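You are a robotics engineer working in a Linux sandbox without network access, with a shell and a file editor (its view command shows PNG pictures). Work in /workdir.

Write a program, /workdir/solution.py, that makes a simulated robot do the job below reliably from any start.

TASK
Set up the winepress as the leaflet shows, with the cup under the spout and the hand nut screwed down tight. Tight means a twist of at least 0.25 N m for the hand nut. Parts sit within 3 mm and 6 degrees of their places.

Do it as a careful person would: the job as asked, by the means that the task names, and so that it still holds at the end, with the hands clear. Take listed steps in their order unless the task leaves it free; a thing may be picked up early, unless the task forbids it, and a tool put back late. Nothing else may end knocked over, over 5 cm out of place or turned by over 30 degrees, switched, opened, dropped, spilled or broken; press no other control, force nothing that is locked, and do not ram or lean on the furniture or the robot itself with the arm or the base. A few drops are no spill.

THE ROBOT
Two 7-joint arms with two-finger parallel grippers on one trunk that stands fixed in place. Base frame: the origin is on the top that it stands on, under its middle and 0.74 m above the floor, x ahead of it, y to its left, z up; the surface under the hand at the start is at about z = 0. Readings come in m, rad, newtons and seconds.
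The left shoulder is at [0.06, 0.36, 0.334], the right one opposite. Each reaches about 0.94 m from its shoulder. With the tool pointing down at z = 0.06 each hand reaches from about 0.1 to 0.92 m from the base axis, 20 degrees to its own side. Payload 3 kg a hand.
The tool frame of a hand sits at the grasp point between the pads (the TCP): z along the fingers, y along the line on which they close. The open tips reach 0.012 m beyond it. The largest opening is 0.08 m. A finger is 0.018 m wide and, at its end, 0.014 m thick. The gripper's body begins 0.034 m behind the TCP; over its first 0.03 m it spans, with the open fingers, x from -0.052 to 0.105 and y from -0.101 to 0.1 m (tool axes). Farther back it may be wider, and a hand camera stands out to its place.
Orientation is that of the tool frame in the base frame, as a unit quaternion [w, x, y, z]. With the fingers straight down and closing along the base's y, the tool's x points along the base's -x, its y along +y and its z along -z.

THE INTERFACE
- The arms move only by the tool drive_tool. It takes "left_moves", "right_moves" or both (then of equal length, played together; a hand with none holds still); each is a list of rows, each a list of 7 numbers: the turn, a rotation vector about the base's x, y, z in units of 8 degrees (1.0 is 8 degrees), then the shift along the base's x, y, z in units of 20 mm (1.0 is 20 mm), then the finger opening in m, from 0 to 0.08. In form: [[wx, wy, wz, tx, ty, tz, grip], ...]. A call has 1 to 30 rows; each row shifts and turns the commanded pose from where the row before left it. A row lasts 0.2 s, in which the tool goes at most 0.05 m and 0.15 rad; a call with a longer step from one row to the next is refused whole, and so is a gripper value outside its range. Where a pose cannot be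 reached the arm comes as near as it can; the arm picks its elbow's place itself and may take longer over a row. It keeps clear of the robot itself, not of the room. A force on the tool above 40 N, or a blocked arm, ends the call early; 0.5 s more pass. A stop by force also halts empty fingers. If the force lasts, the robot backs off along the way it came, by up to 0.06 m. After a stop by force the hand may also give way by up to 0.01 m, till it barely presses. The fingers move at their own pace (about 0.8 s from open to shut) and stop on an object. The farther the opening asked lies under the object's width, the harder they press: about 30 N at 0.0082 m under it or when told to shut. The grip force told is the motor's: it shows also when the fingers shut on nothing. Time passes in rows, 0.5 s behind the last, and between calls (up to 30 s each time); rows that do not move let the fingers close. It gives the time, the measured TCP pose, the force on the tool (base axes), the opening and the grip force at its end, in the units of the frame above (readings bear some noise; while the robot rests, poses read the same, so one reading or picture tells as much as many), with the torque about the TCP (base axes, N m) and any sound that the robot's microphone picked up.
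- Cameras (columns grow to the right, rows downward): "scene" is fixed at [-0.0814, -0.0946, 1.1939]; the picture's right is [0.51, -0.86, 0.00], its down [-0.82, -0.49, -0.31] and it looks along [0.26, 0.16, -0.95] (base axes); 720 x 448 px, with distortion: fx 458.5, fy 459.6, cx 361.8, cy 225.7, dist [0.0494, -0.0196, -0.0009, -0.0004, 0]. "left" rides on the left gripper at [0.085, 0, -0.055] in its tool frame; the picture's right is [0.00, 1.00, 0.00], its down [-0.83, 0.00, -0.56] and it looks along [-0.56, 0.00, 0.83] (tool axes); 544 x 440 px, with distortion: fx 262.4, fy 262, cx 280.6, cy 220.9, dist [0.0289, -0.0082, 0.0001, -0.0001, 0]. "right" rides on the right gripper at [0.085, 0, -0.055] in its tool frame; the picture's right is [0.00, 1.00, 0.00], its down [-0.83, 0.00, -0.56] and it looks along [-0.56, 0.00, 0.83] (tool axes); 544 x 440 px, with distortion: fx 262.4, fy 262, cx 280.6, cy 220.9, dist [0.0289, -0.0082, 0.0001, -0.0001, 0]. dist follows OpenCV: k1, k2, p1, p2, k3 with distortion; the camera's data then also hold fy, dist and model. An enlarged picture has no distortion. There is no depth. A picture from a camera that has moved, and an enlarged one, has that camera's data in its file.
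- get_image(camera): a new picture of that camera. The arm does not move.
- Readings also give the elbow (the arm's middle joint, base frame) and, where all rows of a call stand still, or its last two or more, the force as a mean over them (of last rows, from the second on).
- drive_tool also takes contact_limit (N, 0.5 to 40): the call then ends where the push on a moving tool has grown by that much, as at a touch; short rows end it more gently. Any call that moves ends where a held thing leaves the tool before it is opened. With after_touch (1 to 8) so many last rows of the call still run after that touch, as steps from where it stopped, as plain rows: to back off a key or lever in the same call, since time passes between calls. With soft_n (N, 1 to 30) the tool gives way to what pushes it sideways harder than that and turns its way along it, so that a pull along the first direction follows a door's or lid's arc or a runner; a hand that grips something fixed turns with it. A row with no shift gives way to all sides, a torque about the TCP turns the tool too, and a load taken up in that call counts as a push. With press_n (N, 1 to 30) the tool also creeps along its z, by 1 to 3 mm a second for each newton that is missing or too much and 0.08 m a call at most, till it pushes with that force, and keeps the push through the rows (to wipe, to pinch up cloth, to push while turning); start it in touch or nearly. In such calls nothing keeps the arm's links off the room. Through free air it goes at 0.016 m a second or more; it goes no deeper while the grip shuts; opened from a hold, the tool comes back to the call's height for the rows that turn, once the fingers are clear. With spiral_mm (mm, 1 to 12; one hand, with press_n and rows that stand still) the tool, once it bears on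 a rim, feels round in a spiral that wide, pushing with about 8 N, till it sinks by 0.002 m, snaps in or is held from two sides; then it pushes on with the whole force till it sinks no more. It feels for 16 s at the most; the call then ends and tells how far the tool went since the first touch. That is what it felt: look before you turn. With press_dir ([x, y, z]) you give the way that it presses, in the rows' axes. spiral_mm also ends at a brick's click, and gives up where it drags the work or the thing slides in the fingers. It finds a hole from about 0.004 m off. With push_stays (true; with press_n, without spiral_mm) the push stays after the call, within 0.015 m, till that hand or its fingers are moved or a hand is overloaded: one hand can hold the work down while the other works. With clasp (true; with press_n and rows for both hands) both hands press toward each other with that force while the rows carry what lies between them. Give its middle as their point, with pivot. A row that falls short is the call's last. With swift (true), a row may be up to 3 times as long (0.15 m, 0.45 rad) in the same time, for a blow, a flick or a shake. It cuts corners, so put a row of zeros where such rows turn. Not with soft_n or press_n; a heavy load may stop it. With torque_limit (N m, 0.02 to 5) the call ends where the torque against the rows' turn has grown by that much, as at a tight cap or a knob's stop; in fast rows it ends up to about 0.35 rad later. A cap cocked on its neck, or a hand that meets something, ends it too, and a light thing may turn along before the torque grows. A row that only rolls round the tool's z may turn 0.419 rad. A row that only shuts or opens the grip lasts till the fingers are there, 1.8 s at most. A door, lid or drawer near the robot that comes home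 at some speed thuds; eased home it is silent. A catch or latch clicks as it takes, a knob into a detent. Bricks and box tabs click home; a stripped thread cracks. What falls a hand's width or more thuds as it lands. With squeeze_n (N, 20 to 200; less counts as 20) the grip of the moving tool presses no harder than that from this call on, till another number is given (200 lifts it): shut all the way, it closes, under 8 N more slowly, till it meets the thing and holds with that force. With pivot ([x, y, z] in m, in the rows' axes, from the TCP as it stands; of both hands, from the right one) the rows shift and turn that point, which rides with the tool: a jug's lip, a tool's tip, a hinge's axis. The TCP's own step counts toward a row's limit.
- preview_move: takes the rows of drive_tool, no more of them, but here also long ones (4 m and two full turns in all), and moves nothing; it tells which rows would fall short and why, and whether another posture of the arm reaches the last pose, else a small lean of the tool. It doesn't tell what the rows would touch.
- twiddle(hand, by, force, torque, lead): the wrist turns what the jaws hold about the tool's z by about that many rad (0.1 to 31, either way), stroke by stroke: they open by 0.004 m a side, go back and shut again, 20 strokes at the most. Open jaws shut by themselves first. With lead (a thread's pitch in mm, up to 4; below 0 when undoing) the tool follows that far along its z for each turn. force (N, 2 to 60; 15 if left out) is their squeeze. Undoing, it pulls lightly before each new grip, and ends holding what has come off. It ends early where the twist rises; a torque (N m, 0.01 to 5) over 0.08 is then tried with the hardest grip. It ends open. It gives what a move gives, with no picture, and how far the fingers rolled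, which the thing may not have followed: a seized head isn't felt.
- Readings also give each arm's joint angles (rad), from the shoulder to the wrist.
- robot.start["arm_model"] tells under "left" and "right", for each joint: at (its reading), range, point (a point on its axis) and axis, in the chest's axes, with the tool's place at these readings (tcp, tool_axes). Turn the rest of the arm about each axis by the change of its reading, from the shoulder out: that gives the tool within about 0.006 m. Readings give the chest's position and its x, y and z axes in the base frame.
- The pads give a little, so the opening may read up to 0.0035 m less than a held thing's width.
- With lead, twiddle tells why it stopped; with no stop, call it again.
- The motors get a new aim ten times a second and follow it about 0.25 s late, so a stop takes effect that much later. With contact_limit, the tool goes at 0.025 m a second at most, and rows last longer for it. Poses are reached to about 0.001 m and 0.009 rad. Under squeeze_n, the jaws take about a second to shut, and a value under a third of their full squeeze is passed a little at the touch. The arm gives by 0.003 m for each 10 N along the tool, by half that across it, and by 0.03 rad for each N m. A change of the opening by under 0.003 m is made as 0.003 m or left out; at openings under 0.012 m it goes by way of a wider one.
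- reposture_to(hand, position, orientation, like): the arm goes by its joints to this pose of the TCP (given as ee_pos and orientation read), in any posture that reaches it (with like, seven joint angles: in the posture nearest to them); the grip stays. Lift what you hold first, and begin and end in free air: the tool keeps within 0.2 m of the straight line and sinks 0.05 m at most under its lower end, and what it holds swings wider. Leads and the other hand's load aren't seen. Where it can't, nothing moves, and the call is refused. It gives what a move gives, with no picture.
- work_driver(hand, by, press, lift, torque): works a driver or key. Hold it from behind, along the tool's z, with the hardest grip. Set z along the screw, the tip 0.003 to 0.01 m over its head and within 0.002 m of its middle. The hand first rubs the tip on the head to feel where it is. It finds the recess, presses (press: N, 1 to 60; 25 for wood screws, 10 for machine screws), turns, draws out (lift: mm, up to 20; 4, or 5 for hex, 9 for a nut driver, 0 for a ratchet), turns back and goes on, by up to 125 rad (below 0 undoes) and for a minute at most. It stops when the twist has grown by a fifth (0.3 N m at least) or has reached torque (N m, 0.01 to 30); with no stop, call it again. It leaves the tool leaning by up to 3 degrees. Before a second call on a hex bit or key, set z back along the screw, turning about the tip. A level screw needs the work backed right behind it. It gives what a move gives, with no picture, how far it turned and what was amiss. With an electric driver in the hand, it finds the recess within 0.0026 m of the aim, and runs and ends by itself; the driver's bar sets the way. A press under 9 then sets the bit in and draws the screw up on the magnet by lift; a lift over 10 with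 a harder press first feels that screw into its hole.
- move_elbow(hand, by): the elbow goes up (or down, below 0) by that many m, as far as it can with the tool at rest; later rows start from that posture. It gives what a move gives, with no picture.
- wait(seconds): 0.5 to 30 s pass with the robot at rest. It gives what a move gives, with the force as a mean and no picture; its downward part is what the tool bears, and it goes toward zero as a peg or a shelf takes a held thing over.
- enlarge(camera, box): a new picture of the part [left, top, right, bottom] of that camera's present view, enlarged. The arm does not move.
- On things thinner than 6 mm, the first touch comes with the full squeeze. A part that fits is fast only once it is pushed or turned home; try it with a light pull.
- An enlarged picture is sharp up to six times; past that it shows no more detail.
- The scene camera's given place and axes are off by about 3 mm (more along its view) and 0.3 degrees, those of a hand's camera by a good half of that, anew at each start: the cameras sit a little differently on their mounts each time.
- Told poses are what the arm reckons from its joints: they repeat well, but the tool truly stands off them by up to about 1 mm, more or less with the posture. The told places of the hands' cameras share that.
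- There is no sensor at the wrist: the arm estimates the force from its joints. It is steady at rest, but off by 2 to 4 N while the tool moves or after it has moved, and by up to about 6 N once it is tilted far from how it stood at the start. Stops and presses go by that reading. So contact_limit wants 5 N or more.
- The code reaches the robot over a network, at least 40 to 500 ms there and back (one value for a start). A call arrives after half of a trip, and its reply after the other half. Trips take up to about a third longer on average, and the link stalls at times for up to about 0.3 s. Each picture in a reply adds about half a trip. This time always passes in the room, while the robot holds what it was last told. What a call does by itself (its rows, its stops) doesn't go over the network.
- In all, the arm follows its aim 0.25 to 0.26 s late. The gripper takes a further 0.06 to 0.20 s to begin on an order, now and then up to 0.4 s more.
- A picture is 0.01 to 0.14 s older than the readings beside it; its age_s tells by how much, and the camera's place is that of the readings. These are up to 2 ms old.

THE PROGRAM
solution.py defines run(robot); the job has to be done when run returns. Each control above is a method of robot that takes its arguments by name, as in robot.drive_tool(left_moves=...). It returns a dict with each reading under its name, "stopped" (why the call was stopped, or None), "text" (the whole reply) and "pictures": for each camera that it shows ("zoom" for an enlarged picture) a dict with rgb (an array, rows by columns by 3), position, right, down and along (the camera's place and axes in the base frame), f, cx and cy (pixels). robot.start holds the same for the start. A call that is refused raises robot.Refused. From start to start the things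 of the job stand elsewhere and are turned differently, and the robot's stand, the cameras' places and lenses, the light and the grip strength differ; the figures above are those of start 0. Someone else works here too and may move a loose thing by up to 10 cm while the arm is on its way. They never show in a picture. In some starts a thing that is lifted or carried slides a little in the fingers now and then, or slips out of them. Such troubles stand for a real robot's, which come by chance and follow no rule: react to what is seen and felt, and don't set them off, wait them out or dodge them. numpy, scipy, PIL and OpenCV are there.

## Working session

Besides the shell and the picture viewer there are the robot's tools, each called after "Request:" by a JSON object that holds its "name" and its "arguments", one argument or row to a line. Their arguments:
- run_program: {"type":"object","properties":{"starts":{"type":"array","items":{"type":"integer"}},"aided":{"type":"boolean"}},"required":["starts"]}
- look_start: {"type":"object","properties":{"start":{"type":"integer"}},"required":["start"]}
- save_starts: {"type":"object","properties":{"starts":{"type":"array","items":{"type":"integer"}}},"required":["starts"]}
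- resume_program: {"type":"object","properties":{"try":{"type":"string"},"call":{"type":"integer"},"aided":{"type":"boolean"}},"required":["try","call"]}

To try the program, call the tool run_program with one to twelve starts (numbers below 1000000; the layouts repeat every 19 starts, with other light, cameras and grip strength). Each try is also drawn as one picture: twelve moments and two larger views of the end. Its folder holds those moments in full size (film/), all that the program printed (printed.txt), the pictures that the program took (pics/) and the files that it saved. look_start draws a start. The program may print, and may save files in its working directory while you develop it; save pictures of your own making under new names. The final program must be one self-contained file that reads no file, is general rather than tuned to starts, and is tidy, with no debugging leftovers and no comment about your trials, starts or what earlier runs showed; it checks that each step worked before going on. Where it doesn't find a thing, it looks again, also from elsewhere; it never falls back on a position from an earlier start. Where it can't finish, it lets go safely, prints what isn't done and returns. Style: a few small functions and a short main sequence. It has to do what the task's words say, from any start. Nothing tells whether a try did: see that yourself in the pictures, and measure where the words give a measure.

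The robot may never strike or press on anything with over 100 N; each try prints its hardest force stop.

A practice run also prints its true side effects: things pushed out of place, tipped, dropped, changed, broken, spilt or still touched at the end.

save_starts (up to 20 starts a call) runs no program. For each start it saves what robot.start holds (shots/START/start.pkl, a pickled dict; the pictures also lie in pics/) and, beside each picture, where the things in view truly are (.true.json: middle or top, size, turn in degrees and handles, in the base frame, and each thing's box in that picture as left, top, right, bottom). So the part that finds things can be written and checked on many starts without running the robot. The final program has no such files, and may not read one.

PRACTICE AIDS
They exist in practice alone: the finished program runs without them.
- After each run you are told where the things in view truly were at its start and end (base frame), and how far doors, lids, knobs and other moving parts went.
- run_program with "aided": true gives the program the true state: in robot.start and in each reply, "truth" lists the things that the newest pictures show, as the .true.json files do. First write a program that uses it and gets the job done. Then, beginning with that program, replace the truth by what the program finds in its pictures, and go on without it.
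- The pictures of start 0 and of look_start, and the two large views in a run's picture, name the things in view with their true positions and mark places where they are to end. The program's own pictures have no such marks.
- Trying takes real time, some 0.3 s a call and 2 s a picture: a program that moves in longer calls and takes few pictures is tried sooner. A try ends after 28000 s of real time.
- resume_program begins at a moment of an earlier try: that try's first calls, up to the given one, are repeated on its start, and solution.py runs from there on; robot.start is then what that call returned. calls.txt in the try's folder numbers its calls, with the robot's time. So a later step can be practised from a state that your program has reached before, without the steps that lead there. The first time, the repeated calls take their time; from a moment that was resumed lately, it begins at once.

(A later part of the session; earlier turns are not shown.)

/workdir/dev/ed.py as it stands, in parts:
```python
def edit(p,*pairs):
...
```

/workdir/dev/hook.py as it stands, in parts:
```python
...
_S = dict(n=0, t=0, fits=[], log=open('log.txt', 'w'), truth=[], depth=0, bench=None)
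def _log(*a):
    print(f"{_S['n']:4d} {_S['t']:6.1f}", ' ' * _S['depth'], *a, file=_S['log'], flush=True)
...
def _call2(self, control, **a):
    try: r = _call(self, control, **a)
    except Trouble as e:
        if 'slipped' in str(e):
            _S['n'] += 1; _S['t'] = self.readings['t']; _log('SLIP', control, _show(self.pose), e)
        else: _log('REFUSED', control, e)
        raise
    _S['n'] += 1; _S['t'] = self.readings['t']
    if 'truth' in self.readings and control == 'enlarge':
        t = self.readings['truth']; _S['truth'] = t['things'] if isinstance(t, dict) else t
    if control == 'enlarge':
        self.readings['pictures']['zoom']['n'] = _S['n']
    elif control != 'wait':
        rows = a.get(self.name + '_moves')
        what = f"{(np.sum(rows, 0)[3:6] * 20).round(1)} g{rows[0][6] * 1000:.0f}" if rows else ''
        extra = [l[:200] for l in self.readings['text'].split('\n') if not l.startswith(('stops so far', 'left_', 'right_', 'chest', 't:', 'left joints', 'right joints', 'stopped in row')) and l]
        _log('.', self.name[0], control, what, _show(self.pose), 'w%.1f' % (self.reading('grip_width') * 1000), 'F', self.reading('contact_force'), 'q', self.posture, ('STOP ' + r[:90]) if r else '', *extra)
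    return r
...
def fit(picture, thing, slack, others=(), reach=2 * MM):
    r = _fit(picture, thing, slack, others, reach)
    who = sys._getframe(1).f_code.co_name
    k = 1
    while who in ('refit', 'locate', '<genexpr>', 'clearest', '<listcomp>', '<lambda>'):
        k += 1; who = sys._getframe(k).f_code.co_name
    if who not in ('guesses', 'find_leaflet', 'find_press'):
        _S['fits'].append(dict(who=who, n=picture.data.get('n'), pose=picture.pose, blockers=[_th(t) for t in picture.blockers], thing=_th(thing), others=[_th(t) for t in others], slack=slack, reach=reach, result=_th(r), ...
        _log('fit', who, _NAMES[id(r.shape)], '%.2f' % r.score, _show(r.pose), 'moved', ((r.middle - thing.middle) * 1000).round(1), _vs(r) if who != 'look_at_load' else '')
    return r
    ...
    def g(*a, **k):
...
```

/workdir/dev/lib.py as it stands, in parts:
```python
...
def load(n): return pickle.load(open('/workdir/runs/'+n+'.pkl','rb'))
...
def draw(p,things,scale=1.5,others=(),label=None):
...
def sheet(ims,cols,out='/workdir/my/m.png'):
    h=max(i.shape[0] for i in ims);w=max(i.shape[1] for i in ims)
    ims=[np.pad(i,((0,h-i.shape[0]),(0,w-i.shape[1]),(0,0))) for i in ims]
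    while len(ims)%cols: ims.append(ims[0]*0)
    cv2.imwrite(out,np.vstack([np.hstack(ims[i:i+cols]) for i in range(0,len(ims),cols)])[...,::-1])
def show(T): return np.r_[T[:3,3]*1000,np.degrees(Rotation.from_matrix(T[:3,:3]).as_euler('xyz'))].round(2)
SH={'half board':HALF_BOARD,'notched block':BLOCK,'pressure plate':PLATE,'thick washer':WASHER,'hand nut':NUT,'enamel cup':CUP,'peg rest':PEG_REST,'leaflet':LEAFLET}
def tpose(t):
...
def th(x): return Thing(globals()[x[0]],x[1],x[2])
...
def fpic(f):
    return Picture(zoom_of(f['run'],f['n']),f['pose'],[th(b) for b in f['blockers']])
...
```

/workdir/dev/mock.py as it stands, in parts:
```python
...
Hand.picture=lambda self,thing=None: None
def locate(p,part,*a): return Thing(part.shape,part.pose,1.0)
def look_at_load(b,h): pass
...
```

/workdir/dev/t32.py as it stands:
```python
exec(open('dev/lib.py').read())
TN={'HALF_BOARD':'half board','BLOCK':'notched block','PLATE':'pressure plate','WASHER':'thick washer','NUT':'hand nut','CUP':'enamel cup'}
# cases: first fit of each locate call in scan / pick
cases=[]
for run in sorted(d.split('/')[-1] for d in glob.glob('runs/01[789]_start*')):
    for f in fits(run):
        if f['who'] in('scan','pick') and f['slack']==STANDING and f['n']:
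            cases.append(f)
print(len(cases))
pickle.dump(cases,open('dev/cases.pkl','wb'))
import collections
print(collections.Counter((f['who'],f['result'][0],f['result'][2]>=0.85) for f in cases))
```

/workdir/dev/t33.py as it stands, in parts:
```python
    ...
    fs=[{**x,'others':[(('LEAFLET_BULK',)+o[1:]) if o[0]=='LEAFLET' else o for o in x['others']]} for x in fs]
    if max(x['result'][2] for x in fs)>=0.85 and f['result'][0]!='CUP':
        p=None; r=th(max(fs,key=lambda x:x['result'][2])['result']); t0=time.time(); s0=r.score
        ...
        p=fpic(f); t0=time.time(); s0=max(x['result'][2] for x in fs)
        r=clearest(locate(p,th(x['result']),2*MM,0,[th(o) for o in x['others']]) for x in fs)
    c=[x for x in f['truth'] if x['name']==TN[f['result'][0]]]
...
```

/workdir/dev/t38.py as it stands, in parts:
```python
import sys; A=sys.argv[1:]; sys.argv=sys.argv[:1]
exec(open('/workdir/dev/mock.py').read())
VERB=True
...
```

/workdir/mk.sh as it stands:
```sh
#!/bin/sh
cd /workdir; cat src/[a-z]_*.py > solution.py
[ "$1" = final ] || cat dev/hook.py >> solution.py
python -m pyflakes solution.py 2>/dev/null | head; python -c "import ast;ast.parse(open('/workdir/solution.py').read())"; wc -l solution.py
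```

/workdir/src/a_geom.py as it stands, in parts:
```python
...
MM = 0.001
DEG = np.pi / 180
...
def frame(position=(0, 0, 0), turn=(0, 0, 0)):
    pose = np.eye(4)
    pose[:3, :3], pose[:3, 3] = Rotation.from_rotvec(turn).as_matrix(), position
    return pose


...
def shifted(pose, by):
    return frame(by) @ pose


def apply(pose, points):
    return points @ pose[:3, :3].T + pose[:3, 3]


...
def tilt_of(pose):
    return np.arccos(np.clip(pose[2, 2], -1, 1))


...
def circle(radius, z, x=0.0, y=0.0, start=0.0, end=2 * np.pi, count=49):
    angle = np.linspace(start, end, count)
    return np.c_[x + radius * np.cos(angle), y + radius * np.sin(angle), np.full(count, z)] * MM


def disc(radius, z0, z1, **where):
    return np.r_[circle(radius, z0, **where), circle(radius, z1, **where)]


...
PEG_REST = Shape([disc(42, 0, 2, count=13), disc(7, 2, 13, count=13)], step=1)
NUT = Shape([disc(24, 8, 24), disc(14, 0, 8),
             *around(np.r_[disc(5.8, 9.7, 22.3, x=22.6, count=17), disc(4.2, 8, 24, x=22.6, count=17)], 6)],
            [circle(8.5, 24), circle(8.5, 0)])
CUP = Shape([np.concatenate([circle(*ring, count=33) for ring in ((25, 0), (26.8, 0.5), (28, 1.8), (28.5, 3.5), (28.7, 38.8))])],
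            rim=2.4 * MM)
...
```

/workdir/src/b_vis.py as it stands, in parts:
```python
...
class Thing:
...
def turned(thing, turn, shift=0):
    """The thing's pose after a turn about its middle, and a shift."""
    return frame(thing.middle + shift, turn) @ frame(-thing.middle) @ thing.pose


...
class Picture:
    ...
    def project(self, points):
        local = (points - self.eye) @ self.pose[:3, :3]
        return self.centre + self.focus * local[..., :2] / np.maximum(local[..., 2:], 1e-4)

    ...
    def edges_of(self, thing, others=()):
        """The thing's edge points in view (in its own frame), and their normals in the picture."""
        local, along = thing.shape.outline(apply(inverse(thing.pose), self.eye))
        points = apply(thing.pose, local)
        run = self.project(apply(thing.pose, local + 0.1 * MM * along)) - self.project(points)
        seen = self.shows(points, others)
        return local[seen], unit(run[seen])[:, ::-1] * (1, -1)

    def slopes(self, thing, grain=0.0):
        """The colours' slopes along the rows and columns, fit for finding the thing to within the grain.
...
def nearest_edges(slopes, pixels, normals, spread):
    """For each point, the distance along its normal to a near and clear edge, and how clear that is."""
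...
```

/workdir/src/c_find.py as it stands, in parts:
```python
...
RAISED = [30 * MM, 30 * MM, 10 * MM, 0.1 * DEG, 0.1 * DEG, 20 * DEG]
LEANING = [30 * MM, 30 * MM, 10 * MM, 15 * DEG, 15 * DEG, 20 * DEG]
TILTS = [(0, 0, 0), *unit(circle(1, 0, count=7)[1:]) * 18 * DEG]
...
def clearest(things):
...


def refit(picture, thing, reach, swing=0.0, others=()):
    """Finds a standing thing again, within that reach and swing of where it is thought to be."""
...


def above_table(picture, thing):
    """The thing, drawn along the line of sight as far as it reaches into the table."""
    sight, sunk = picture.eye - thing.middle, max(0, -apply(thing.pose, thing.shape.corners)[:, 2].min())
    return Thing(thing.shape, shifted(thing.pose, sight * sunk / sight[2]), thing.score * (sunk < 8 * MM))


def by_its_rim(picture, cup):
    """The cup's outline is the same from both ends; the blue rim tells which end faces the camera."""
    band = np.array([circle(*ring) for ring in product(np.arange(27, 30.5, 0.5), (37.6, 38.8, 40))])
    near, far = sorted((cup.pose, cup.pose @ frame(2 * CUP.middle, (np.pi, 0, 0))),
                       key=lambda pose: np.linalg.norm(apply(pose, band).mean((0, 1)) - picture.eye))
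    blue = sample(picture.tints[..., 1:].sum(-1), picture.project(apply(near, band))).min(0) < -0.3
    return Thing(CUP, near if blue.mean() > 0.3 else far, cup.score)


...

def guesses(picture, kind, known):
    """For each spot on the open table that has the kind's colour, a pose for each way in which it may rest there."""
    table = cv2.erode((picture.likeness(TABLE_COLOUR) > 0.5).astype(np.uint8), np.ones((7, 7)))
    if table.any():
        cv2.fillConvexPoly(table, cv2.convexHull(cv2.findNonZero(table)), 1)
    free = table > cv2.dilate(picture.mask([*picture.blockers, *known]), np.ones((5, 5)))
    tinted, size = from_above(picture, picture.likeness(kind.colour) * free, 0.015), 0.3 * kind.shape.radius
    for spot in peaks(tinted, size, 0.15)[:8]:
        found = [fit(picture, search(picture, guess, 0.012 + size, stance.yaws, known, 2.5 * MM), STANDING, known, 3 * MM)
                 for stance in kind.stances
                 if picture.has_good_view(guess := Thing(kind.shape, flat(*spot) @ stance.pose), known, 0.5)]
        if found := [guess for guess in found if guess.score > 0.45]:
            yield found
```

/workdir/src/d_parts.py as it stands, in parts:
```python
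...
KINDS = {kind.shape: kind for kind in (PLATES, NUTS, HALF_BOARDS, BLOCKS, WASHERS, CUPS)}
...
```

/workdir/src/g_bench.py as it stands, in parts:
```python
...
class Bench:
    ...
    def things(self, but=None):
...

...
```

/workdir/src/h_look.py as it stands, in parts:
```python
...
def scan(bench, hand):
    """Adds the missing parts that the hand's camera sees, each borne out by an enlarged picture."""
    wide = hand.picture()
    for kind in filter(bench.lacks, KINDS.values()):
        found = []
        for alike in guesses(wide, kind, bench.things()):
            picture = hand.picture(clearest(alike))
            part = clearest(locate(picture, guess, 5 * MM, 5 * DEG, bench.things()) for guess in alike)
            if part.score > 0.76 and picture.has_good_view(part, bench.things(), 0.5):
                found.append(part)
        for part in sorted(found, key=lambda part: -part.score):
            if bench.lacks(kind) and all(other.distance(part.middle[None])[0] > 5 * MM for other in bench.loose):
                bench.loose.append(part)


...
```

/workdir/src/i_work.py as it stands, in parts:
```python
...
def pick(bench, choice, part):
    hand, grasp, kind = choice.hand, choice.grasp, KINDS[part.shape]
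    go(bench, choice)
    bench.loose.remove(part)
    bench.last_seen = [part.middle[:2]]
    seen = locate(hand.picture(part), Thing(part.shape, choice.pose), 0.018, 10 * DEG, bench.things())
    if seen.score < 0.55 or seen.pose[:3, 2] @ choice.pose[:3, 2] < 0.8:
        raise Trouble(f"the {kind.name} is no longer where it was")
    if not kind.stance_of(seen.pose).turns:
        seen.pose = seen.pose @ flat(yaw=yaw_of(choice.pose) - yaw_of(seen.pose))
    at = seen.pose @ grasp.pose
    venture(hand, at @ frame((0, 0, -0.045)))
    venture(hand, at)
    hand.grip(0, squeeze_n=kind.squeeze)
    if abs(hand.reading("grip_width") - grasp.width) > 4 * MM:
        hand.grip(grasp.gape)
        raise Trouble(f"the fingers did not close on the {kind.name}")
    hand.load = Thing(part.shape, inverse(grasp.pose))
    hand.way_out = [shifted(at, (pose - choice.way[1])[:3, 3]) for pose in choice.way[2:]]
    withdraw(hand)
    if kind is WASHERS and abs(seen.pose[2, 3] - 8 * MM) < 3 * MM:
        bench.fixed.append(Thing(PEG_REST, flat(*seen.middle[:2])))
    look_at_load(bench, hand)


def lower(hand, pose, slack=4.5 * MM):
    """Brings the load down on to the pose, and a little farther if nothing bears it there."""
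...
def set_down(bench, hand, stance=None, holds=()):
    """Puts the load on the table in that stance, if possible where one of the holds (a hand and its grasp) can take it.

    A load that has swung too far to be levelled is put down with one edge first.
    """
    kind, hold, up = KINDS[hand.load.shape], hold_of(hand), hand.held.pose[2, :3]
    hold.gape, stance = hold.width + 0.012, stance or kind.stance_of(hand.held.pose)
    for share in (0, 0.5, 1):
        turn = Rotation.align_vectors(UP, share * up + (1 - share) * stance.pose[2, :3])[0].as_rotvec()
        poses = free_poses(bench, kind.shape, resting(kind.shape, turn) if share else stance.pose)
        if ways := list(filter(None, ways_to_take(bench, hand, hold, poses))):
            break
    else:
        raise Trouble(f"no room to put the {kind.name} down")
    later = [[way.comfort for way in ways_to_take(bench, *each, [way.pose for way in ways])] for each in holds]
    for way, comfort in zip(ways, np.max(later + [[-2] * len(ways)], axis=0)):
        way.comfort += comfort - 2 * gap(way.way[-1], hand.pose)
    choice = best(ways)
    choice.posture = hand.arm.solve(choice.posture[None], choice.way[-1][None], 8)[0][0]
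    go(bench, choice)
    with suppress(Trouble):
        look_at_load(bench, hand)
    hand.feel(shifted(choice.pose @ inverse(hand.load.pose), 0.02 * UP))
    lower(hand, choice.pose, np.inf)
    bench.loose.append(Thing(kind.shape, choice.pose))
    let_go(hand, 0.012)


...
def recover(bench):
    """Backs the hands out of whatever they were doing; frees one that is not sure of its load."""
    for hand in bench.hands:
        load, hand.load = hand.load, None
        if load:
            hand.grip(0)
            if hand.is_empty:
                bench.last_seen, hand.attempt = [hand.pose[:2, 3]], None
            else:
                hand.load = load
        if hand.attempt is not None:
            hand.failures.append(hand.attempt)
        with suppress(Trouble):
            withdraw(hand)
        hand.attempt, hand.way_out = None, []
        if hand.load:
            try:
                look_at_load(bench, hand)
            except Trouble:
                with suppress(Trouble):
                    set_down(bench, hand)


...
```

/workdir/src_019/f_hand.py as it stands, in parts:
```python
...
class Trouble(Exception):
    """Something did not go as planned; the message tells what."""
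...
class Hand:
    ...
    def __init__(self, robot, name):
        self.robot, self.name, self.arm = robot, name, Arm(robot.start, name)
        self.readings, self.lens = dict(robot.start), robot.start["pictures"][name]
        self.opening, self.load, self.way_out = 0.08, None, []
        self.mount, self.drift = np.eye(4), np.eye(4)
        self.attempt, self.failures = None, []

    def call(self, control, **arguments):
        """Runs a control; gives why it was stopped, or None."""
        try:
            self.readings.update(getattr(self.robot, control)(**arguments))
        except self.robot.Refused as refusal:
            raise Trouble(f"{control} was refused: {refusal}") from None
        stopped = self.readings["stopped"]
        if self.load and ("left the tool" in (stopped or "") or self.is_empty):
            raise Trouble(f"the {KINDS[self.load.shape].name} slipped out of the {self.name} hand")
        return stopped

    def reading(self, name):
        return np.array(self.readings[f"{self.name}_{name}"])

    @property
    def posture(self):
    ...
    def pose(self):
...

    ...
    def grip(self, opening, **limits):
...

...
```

```bash
cd /workdir && sed -i "s/01\[789\]_start/0[12][7890]_start/; s/runs\/0\[12\]\[7890\]_start\*')/runs\/01[789]_start*')+glob.glob('runs\/020_start*')/" dev/t32.py && python dev/t32.py >/dev/null && cat > dev/t39.py <<'EOF'
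exec(open('dev/lib.py').read())
cases=pickle.load(open('dev/cases.pkl','rb'))
G={}
for f in cases:
    if f['result'][0]=='NUT': G.setdefault((f['run'],f['n']),[]).append(f)
A=[];B=[]
for k,fs in sorted(G.items()):
    f=fs[0]; t=th(f['result'])
    if tilt_of(t.pose)>0.3 or t.score<0.25: continue
    c=[x for x in f['truth'] if x['name']=='hand nut']; tt=c[0]['tilt'] if c else 180
    if 20<tt<160: continue
    p=fpic(f); o=[th(x) for x in f['others']]
    if tt==0 and t.score<0.7: continue
    up=refit(p,t,5*MM,0,o)
    dn=refit(p,Thing(NUT,t.pose@frame(2*NUT.middle,(np.pi,0,0))),8*MM,0,o)
    print(k[0][:3],k[0][9:],k[1],f['who'],tt,'%.2f %.2f'%(up.score,dn.score),end=' ')
    l,n=p.edges_of(dn,o); hub=(np.abs(np.linalg.norm(l[:,:2],axis=1)-0.014)<0.0005)
    m,c=nearest_edges(p.slopes(dn),p.project(apply(dn.pose,l)),n,1.5)
    print('%.2f'%np.median(c[hub]),end=' | ')
EOF
python dev/t39.py
```

```text
017 10 44 scan 0 0.95 0.50 0.09 | 017 10 340 pick 0 0.95 0.24 0.16 | 017 12 44 scan 0 0.95 0.51 0.08 | 017 12 325 pick 0 0.96 0.43 0.06 | 017 12 345 pick 0 0.98 0.45 0.08 | 017 13 43 scan 0 0.92 0.56 0.04 | 017 13 376 pick 0 0.95 0.43 0.05 | 017 3 41 scan 0 0.94 0.53 0.08 | 017 3 334 pick 0 0.95 0.18 0.06 | 017 8 41 scan 0 0.94 0.56 0.10 | 017 8 339 pick 0 0.95 0.46 0.09 | 017 9 50 scan 0 0.97 0.56 0.03 | 017 9 324 pick 0 0.97 0.40 0.04 | 018 19 42 scan 0 0.94 0.56 0.05 | 018 19 307 pick 0 0.98 0.19 0.04 | 018 20 41 scan 0 0.95 0.55 0.04 | 018 20 330 pick 0 0.95 0.38 0.07 | 018 21 41 scan 0 0.94 0.54 0.07 | 018 21 300 pick 0 0.90 0.41 0.07 | 018 23 43 scan 0 0.94 0.50 0.05 | 018 23 314 pick 0 0.95 0.43 0.06 | 018 23 338 pick 0 0.97 0.24 0.07 | 018 24 43 scan 0 0.91 0.40 0.11 | 018 24 335 pick 0 0.96 0.21 0.11 | 018 25 42 scan 0 0.95 0.52 0.04 | 018 25 358 pick 0 0.96 0.38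 0.05 | 018 26 41 scan 0 0.93 0.52 0.04 | 018 26 332 pick 0 0.94 0.42 0.03 | 018 30 44 scan 0 0.95 0.54 0.09 | 018 30 325 pick 0 0.96 0.42 0.06 | 018 33 44 scan 0 0.92 0.54 0.09 | 018 33 349 pick 0 0.96 0.19 0.04 | 018 33 363 scan 0 0.90 0.53 0.10 | 018 33 370 pick 0 0.94 0.18 0.05 | 018 34 44 scan 0 0.93 0.59 0.07 | 018 34 351 pick 0 0.97 0.17 0.03 | 018 35 42 scan 0 0.96 0.49 0.04 | 018 35 335 pick 0 0.96 0.42 0.04 | 018 36 50 scan 0 0.97 0.55 0.10 | 018 36 328 pick 0 0.94 0.43 0.04 | 019 38 42 scan 0 0.96 0.58 0.04 | 019 40 45 scan 0 0.94 0.57 0.08 | 019 42 42 scan 0 0.97 0.52 0.04 | 019 47 42 scan 0 0.94 0.54 0.07 | 019 52 48 scan 0 0.96 0.58 0.03 | 019 52 683 scan 0 0.92 0.62 0.05 | 019 55 49 scan 0 0.94 0.54 0.11 | 019 55 581 pick 0 0.97 0.43 0.11 | 019 55 596 scan 180 0.65 0.78 0.74 | 019 55 600 scan 180 0.65 0.78 0.74 | 019 55 610 scan 180 0.56 0.67 0.62 | 019 55 617 scan 180 0.77 0.75 0.73 | 019 55 622 pick 180 0.55 0.70 0.12 | 019 55 628 scan 180 0.63 0.73 0.71 | 019 55 632 scan 180 0.65 0.76 0.73 | 019 55 642 scan 180 0.57 0.66 0.61 | 019 55 649 scan 180 0.80 0.77 0.72 | 019 55 653 pick 180 0.30 0.68 0.14 | 019 55 659 scan 180 0.62 0.75 0.70 | 019 55 663 scan 180 0.64 0.77 0.73 | 019 55 673 scan 180 0.56 0.66 0.59 | 019 55 680 scan 180 0.78 0.75 0.75 | 019 55 685 pick 180 0.56 0.75 0.11 | 019 55 714 scan 180 0.26 0.17 0.09 | 019 55 751 scan 180 0.33 0.30 0.41 | 019 55 752 scan 180 0.26 0.30 0.79 | 019 55 770 scan 180 0.33 0.28 0.62 | 019 55 771 scan 180 0.28 0.20 0.09 | 020 0 42 scan 0 0.96 0.57 0.03 | 020 0 164 pick 0 0.95 0.29 0.04 | 020 0 209 scan 180 0.89 0.81 0.73 | 020 0 213 pick 180 0.62 0.67 0.06 | 020 12 44 scan 0 0.96 0.52 0.06 | 020 12 178 pick 0 0.96 0.43 0.11 | 020 12 201 pick 0 0.95 0.30 0.09 | 020 12 240 scan 180 0.84 0.80 0.71 | 020 12 248 pick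 180 0.30 0.69 0.13 | 020 12 264 pick 180 0.28 0.70 0.15 | 020 12 271 scan 180 0.81 0.79 0.72 | 020 5 45 scan 0 0.91 0.39 0.13 | 020 5 46 scan 0 0.92 0.39 0.12 | 020 5 112 pick 0 0.94 0.32 0.08 | 020 5 136 scan 180 0.81 0.50 0.10 | 020 5 141 pick 180 0.51 0.25 0.09 | 020 5 151 scan 180 0.85 0.52 0.11 | 020 5 155 pick 180 0.90 0.26 0.09 | 020 5 181 pick 180 0.96 0.16 0.04 | 
```

```bash
cd /workdir && cat > dev/t40.py <<'EOF'
exec(open('dev/lib.py').read())
cases=pickle.load(open('dev/cases.pkl','rb'))
ims=[]
for k in (('020_start12',248),('019_start55',653),('020_start0',189),('020_start12',240),('020_start12',224),('019_start55',600)):
    f=next(f for f in cases if (f['run'],f['n'])==k); t=th(f['result']); t.shape=NUT; p=fpic(f); o=[th(x) for x in f['others']]
    dn=refit(p,Thing(NUT,t.pose@frame(2*NUT.middle,(np.pi,0,0))) if tilt_of(t.pose)<0.3 else t,8*MM,0,o)
    ims.append(draw(p,[dn],1.0,o,'%.2f'%dn.score))
sheet(ims,3)
EOF
python dev/t40.py
```

```text
(no output)
```

View /workdir/my/m.png

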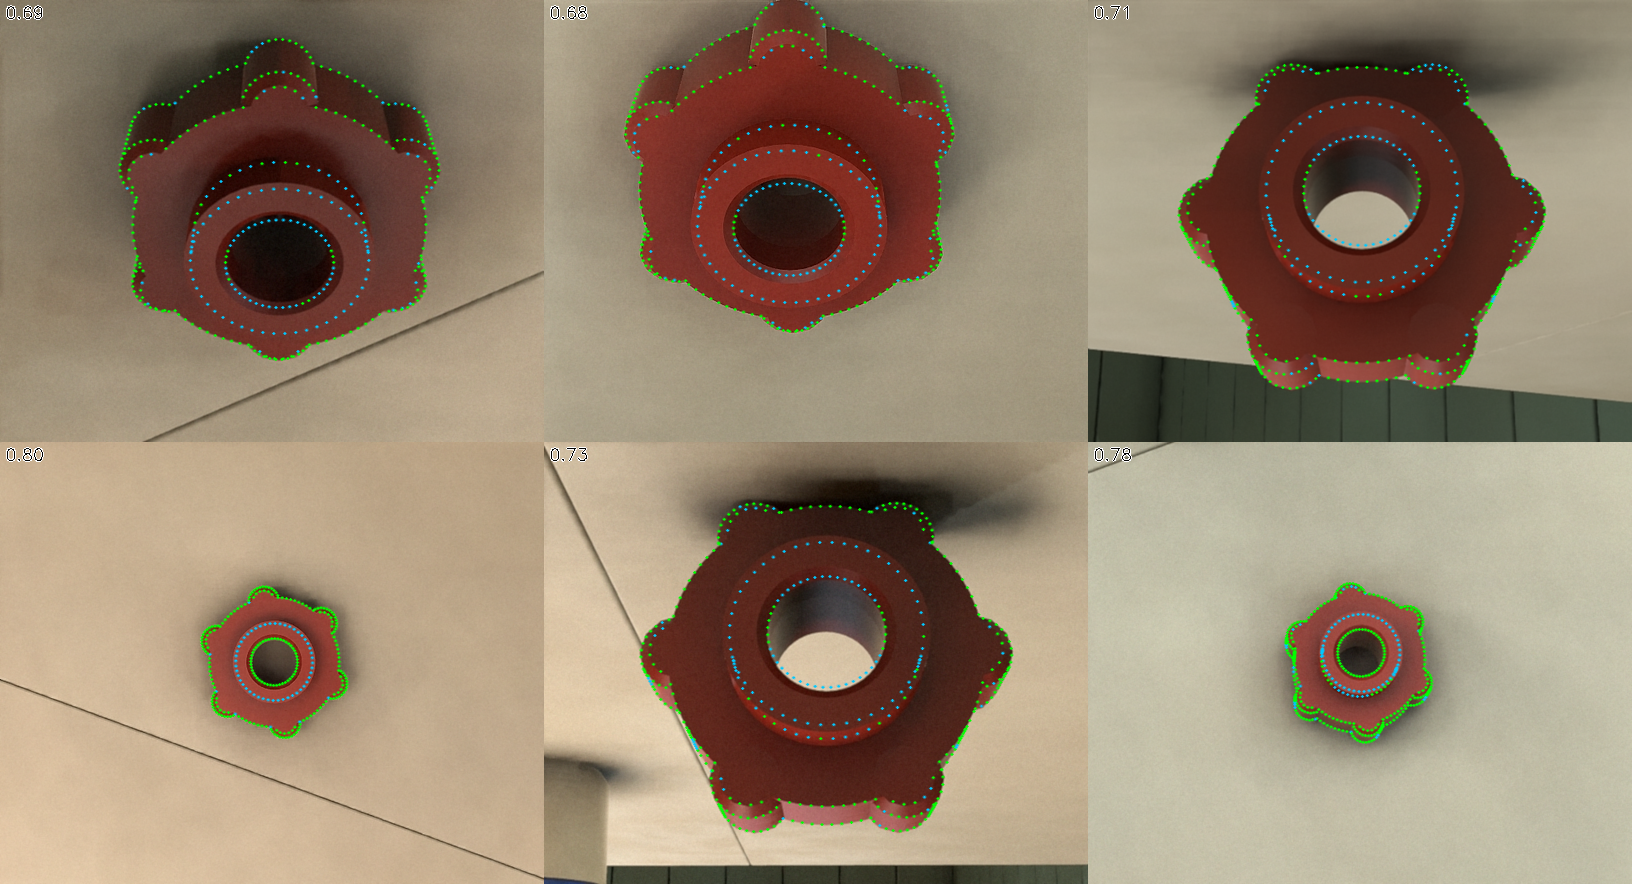

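```bash
cd /workdir && python - <<'EOF'
exec(open('dev/ed.py').read())
edit('src/a_geom.py',('disc(14, 0, 8)','disc(15, 0, 8)'),('circle(8.5, 0)','circle(10, 0)'))
edit('src/c_find.py',(('def above_table(','def by_its_rim'),'''def above_table(picture, thing):
    """The thing, drawn along the line of sight as far as it reaches into the table; no score if it is far off it."""
    sight, low = picture.eye - thing.middle, apply(thing.pose, thing.shape.corners)[:, 2].min()
    pose = shifted(thing.pose, sight * max(0, -low) / sight[2])
    return Thing(thing.shape, pose, thing.score * (-8 * MM < low < 0.02))


'''),(('def locate(','def guesses('),'''def locate(picture, guesses, reach, swing, others):
    """The best refit of the guesses, for a part that may also lie on top of something or lean on it."""
    level = [refit(picture, guess, reach, swing, others) for guess in guesses]
    found = clearest(level)
    for (slack, tilt), part in product([(RAISED, (0, 0, 0)), *((LEANING, tilt) for tilt in TILTS)], level):
        if found.score < 0.85:
            guess = above_table(picture, Thing(part.shape, turned(part, tilt)))
            freer = above_table(picture, fit(picture, guess, slack, others, 5 * MM))
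            if freer.score > max(found.score + 0.08, 0.7):
                found = freer
    return by_its_rim(picture, found) if found.shape is CUP else found


'''),('def guesses(picture, kind','def candidates(picture, kind'))
edit('src/h_look.py',('''        for alike in guesses(wide, kind, bench.things()):
            picture = hand.picture(clearest(alike))
            part = clearest(locate(picture, guess, 5 * MM, 5 * DEG, bench.things()) for guess in alike)
''','''        for guesses in candidates(wide, kind, bench.things()):
            picture = hand.picture(clearest(guesses))
            part = locate(picture, guesses, 5 * MM, 5 * DEG, bench.things())
'''))
edit('src/i_work.py',('locate(hand.picture(part), Thing(part.shape, choice.pose), 0.018','locate(hand.picture(part), [Thing(part.shape, choice.pose)], 0.018'),
('''        load, hand.load = hand.load, None
        if load:
            hand.grip(0)
            if hand.is_empty:
                bench.last_seen, hand.attempt = [hand.pose[:2, 3]], None
            else:
                hand.load = load
        if hand.attempt''','''        if hand.lost_at is not None:
            bench.last_seen, hand.lost_at, hand.attempt = [hand.lost_at], None, None
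        if hand.attempt'''),
('lower(hand, choice.pose, np.inf)','lower(hand, choice.pose, 0.025)'))
edit('src/f_hand.py',('''        if self.load and ("left the tool" in (stopped or "") or self.is_empty):
            raise Trouble(f"the {KINDS[self.load.shape].name} slipped out of the {self.name} hand")
        return stopped
''','''        if self.load and ("left the tool" in (stopped or "") or self.is_empty):
            self.readings.update(self.robot.wait(seconds=2))
            name = KINDS[self.load.shape].name
            if self.is_empty:
                self.load, self.lost_at = None, self.pose[:2, 3]
            raise Trouble(f"the {name} slipped in the {self.name} hand" + " and fell" * (not self.load))
        return stopped
'''),
('self.opening, self.load, self.way_out = 0.08, None, []','self.opening, self.load, self.lost_at, self.way_out = 0.08, None, None, []'))
edit('dev/hook.py',("('guesses', 'find_leaflet'","('candidates', 'find_leaflet'"),("_S['n'] += 1; _S['t'] = self.readings['t']; _log('SLIP'","_S['n'] += 2; _S['t'] = self.readings['t']; _log('SLIP'"))
edit('dev/mock.py',('def locate(p,part,*a): return Thing(part.shape,part.pose,1.0)','def locate(p,parts,*a): return Thing(parts[0].shape,parts[0].pose,1.0)'))
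edit('dev/t33.py',("r=clearest(locate(p,th(x['result']),2*MM,0,[th(o) for o in x['others']]) for x in fs)","g=[th(x['result']) for x in fs]\n        if f['result'][0]=='NUT' and f['who']=='scan' and len(g)<3: g.append(Thing(NUT,g[0].pose@frame(2*NUT.middle,(np.pi,0,0))))\n        r=locate(p,g,5*MM,0,[th(o) for o in f['others']])"),("f['result'][0]!='CUP'","f['result'][0] not in ('CUP','NUT')"))
EOF
export OMP_NUM_THREADS=1 OPENBLAS_NUM_THREADS=1; (python dev/t33.py 0 & python dev/t33.py 1; wait); python dev/t33b.py | grep -v "019 47\|/180$"; python dev/t33b.py | grep "NUT.*/180"
```

```text
835 time max 1.5250880718231201
false
017 8 72 scan CUP 0.53>0.71 d440 dz10.2 tilt 85/0
019 38 76 scan CUP 0.92>0.92 d9000 dz0.0 tilt 180/-1
019 38 84 pick CUP 0.88>0.93 d9000 dz0.0 tilt 180/-1
019 38 171 pick CUP 0.60>0.98 d9000 dz0.0 tilt 180/-1
019 52 397 pick BLOCK 0.63>1.00 d9000 dz0.0 tilt 0/-1
019 52 461 pick BLOCK 0.82>0.91 d9000 dz0.0 tilt 0/-1
019 55 596 scan NUT 0.64>0.92 d9000 dz0.0 tilt 180/-1
019 55 600 scan NUT 0.65>0.94 d9000 dz0.0 tilt 180/-1
019 55 610 scan NUT 0.56>0.90 d9000 dz0.0 tilt 180/-1
019 55 617 scan NUT 0.77>0.94 d9000 dz0.0 tilt 180/-1
019 55 622 pick NUT 0.41>0.79 d9000 dz0.0 tilt 0/-1
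019 55 628 scan NUT 0.62>0.96 d9000 dz0.0 tilt 180/-1
019 55 632 scan NUT 0.65>0.92 d9000 dz0.0 tilt 180/-1
019 55 642 scan NUT 0.57>0.89 d9000 dz0.0 tilt 180/-1
019 55 649 scan NUT 0.80>0.94 d9000 dz0.0 tilt 180/-1
019 55 653 pick NUT 0.27>0.87 d9000 dz0.0 tilt 0/-1
019 55 659 scan NUT 0.63>0.96 d9000 dz0.0 tilt 180/-1
019 55 663 scan NUT 0.64>0.91 d9000 dz0.0 tilt 180/-1
019 55 673 scan NUT 0.55>0.88 d9000 dz0.0 tilt 180/-1
019 55 680 scan NUT 0.78>0.95 d9000 dz0.0 tilt 180/-1
019 55 685 pick NUT 0.55>0.85 d9000 dz0.0 tilt 0/-1
020 12 52 scan CUP 0.61>0.60 d26 dz8.7 tilt 90/0
020 5 136 scan NUT 0.81>0.90 d9000 dz0.0 tilt 4/-1
020 5 137 scan CUP 0.99>0.99 d9000 dz0.0 tilt 180/-1
020 5 141 pick NUT 0.51>0.92 d9000 dz0.0 tilt 0/-1
020 5 151 scan NUT 0.85>0.85 d9000 dz0.0 tilt 0/-1
020 5 155 pick NUT 0.87>0.90 d9000 dz0.0 tilt 0/-1
020 5 181 pick NUT 0.96>0.96 d9000 dz0.0 tilt 0/-1
wrong tilt
019 42 248 scan BLOCK 0.57>0.81 d4 dz-1.5 tilt 87/82
019 52 596 scan WASHER 0.96>0.96 d3 dz-1.5 tilt 0/5
019 52 613 scan WASHER 0.96>0.96 d2 dz-1.5 tilt 0/6
020 12 85 pick CUP 0.78>0.90 d3 dz1.0 tilt 84/88
missed
019 40 162 scan HALF_BOARD 0.53>0.53 d10 dz-10.0 tilt 0/21
019 40 290 scan HALF_BOARD 0.53>0.54 d10 dz-10.0 tilt 0/21
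020 0 213 pick NUT 0.62>0.85 d2 dz0.0 tilt 0/180
020 12 248 pick NUT 0.29>0.86 d6 dz0.0 tilt 0/180
020 12 278 pick NUT 0.23>0.84 d6 dz0.0 tilt 0/180
020 12 264 pick NUT 0.29>0.28 d7 dz-0.0 tilt 0/180
```

```bash
cd /workdir && export OMP_NUM_THREADS=1 OPENBLAS_NUM_THREADS=1; ./mk.sh && (timeout 570 python dev/mock.py "range(0,19,2)" "[0]" > /tmp/a.txt & timeout 570 python dev/mock.py "range(1,19,2)" "[1]" t > /tmp/b.txt; wait); cat /tmp/a.txt /tmp/b.txt | cut -c1-200
```

```text
1596 solution.py
0 0 ok  downs 0 calls 162 t17 
2 0 ok  downs 0 calls 161 t18 
4 0 ok  downs 1 calls 173 t20 
6 0 ok  downs 1 calls 180 t23 
8 0 ok  downs 1 calls 175 t23 
10 0 ok  downs 2 calls 187 t29 
12 0 ok  downs 1 calls 175 t24 
14 0 ok  downs 0 calls 160 t17 
16 0 ok  downs 1 calls 179 t24 
18 0 ok  downs 0 calls 157 t16 
1 1 ok  downs 2 calls 193 t23 
3 1 ok  downs 5 calls 245 t35 
5 1 ok  downs 6 calls 266 t57 
7 1 ok  downs 0 calls 159 t18 
9 1 ok  downs 5 calls 233 t44 
11 1 FAIL upper blocks: too many tries [[232.0, 49.0, 90.0, 0.0, 74.0]] {'upper blocks: out of reach': 22} downs 1 calls 115 t96 
13 1 ok  downs 3 calls 208 t28 
15 1 ok  downs 2 calls 182 t23 
17 1 ok  downs 4 calls 232 t36 
```

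```bash
cd /workdir && ./mk.sh && grep -c "_flip\|DROP" solution.py; tail -5 solution.py
```

```text
1596 solution.py
0
_run = run
def run(robot):
    try: _run(robot)
    except Exception: _log(traceback.format_exc()); raise
    finally: pickle.dump(_S['fits'], open('fits.pkl', 'wb'))
```

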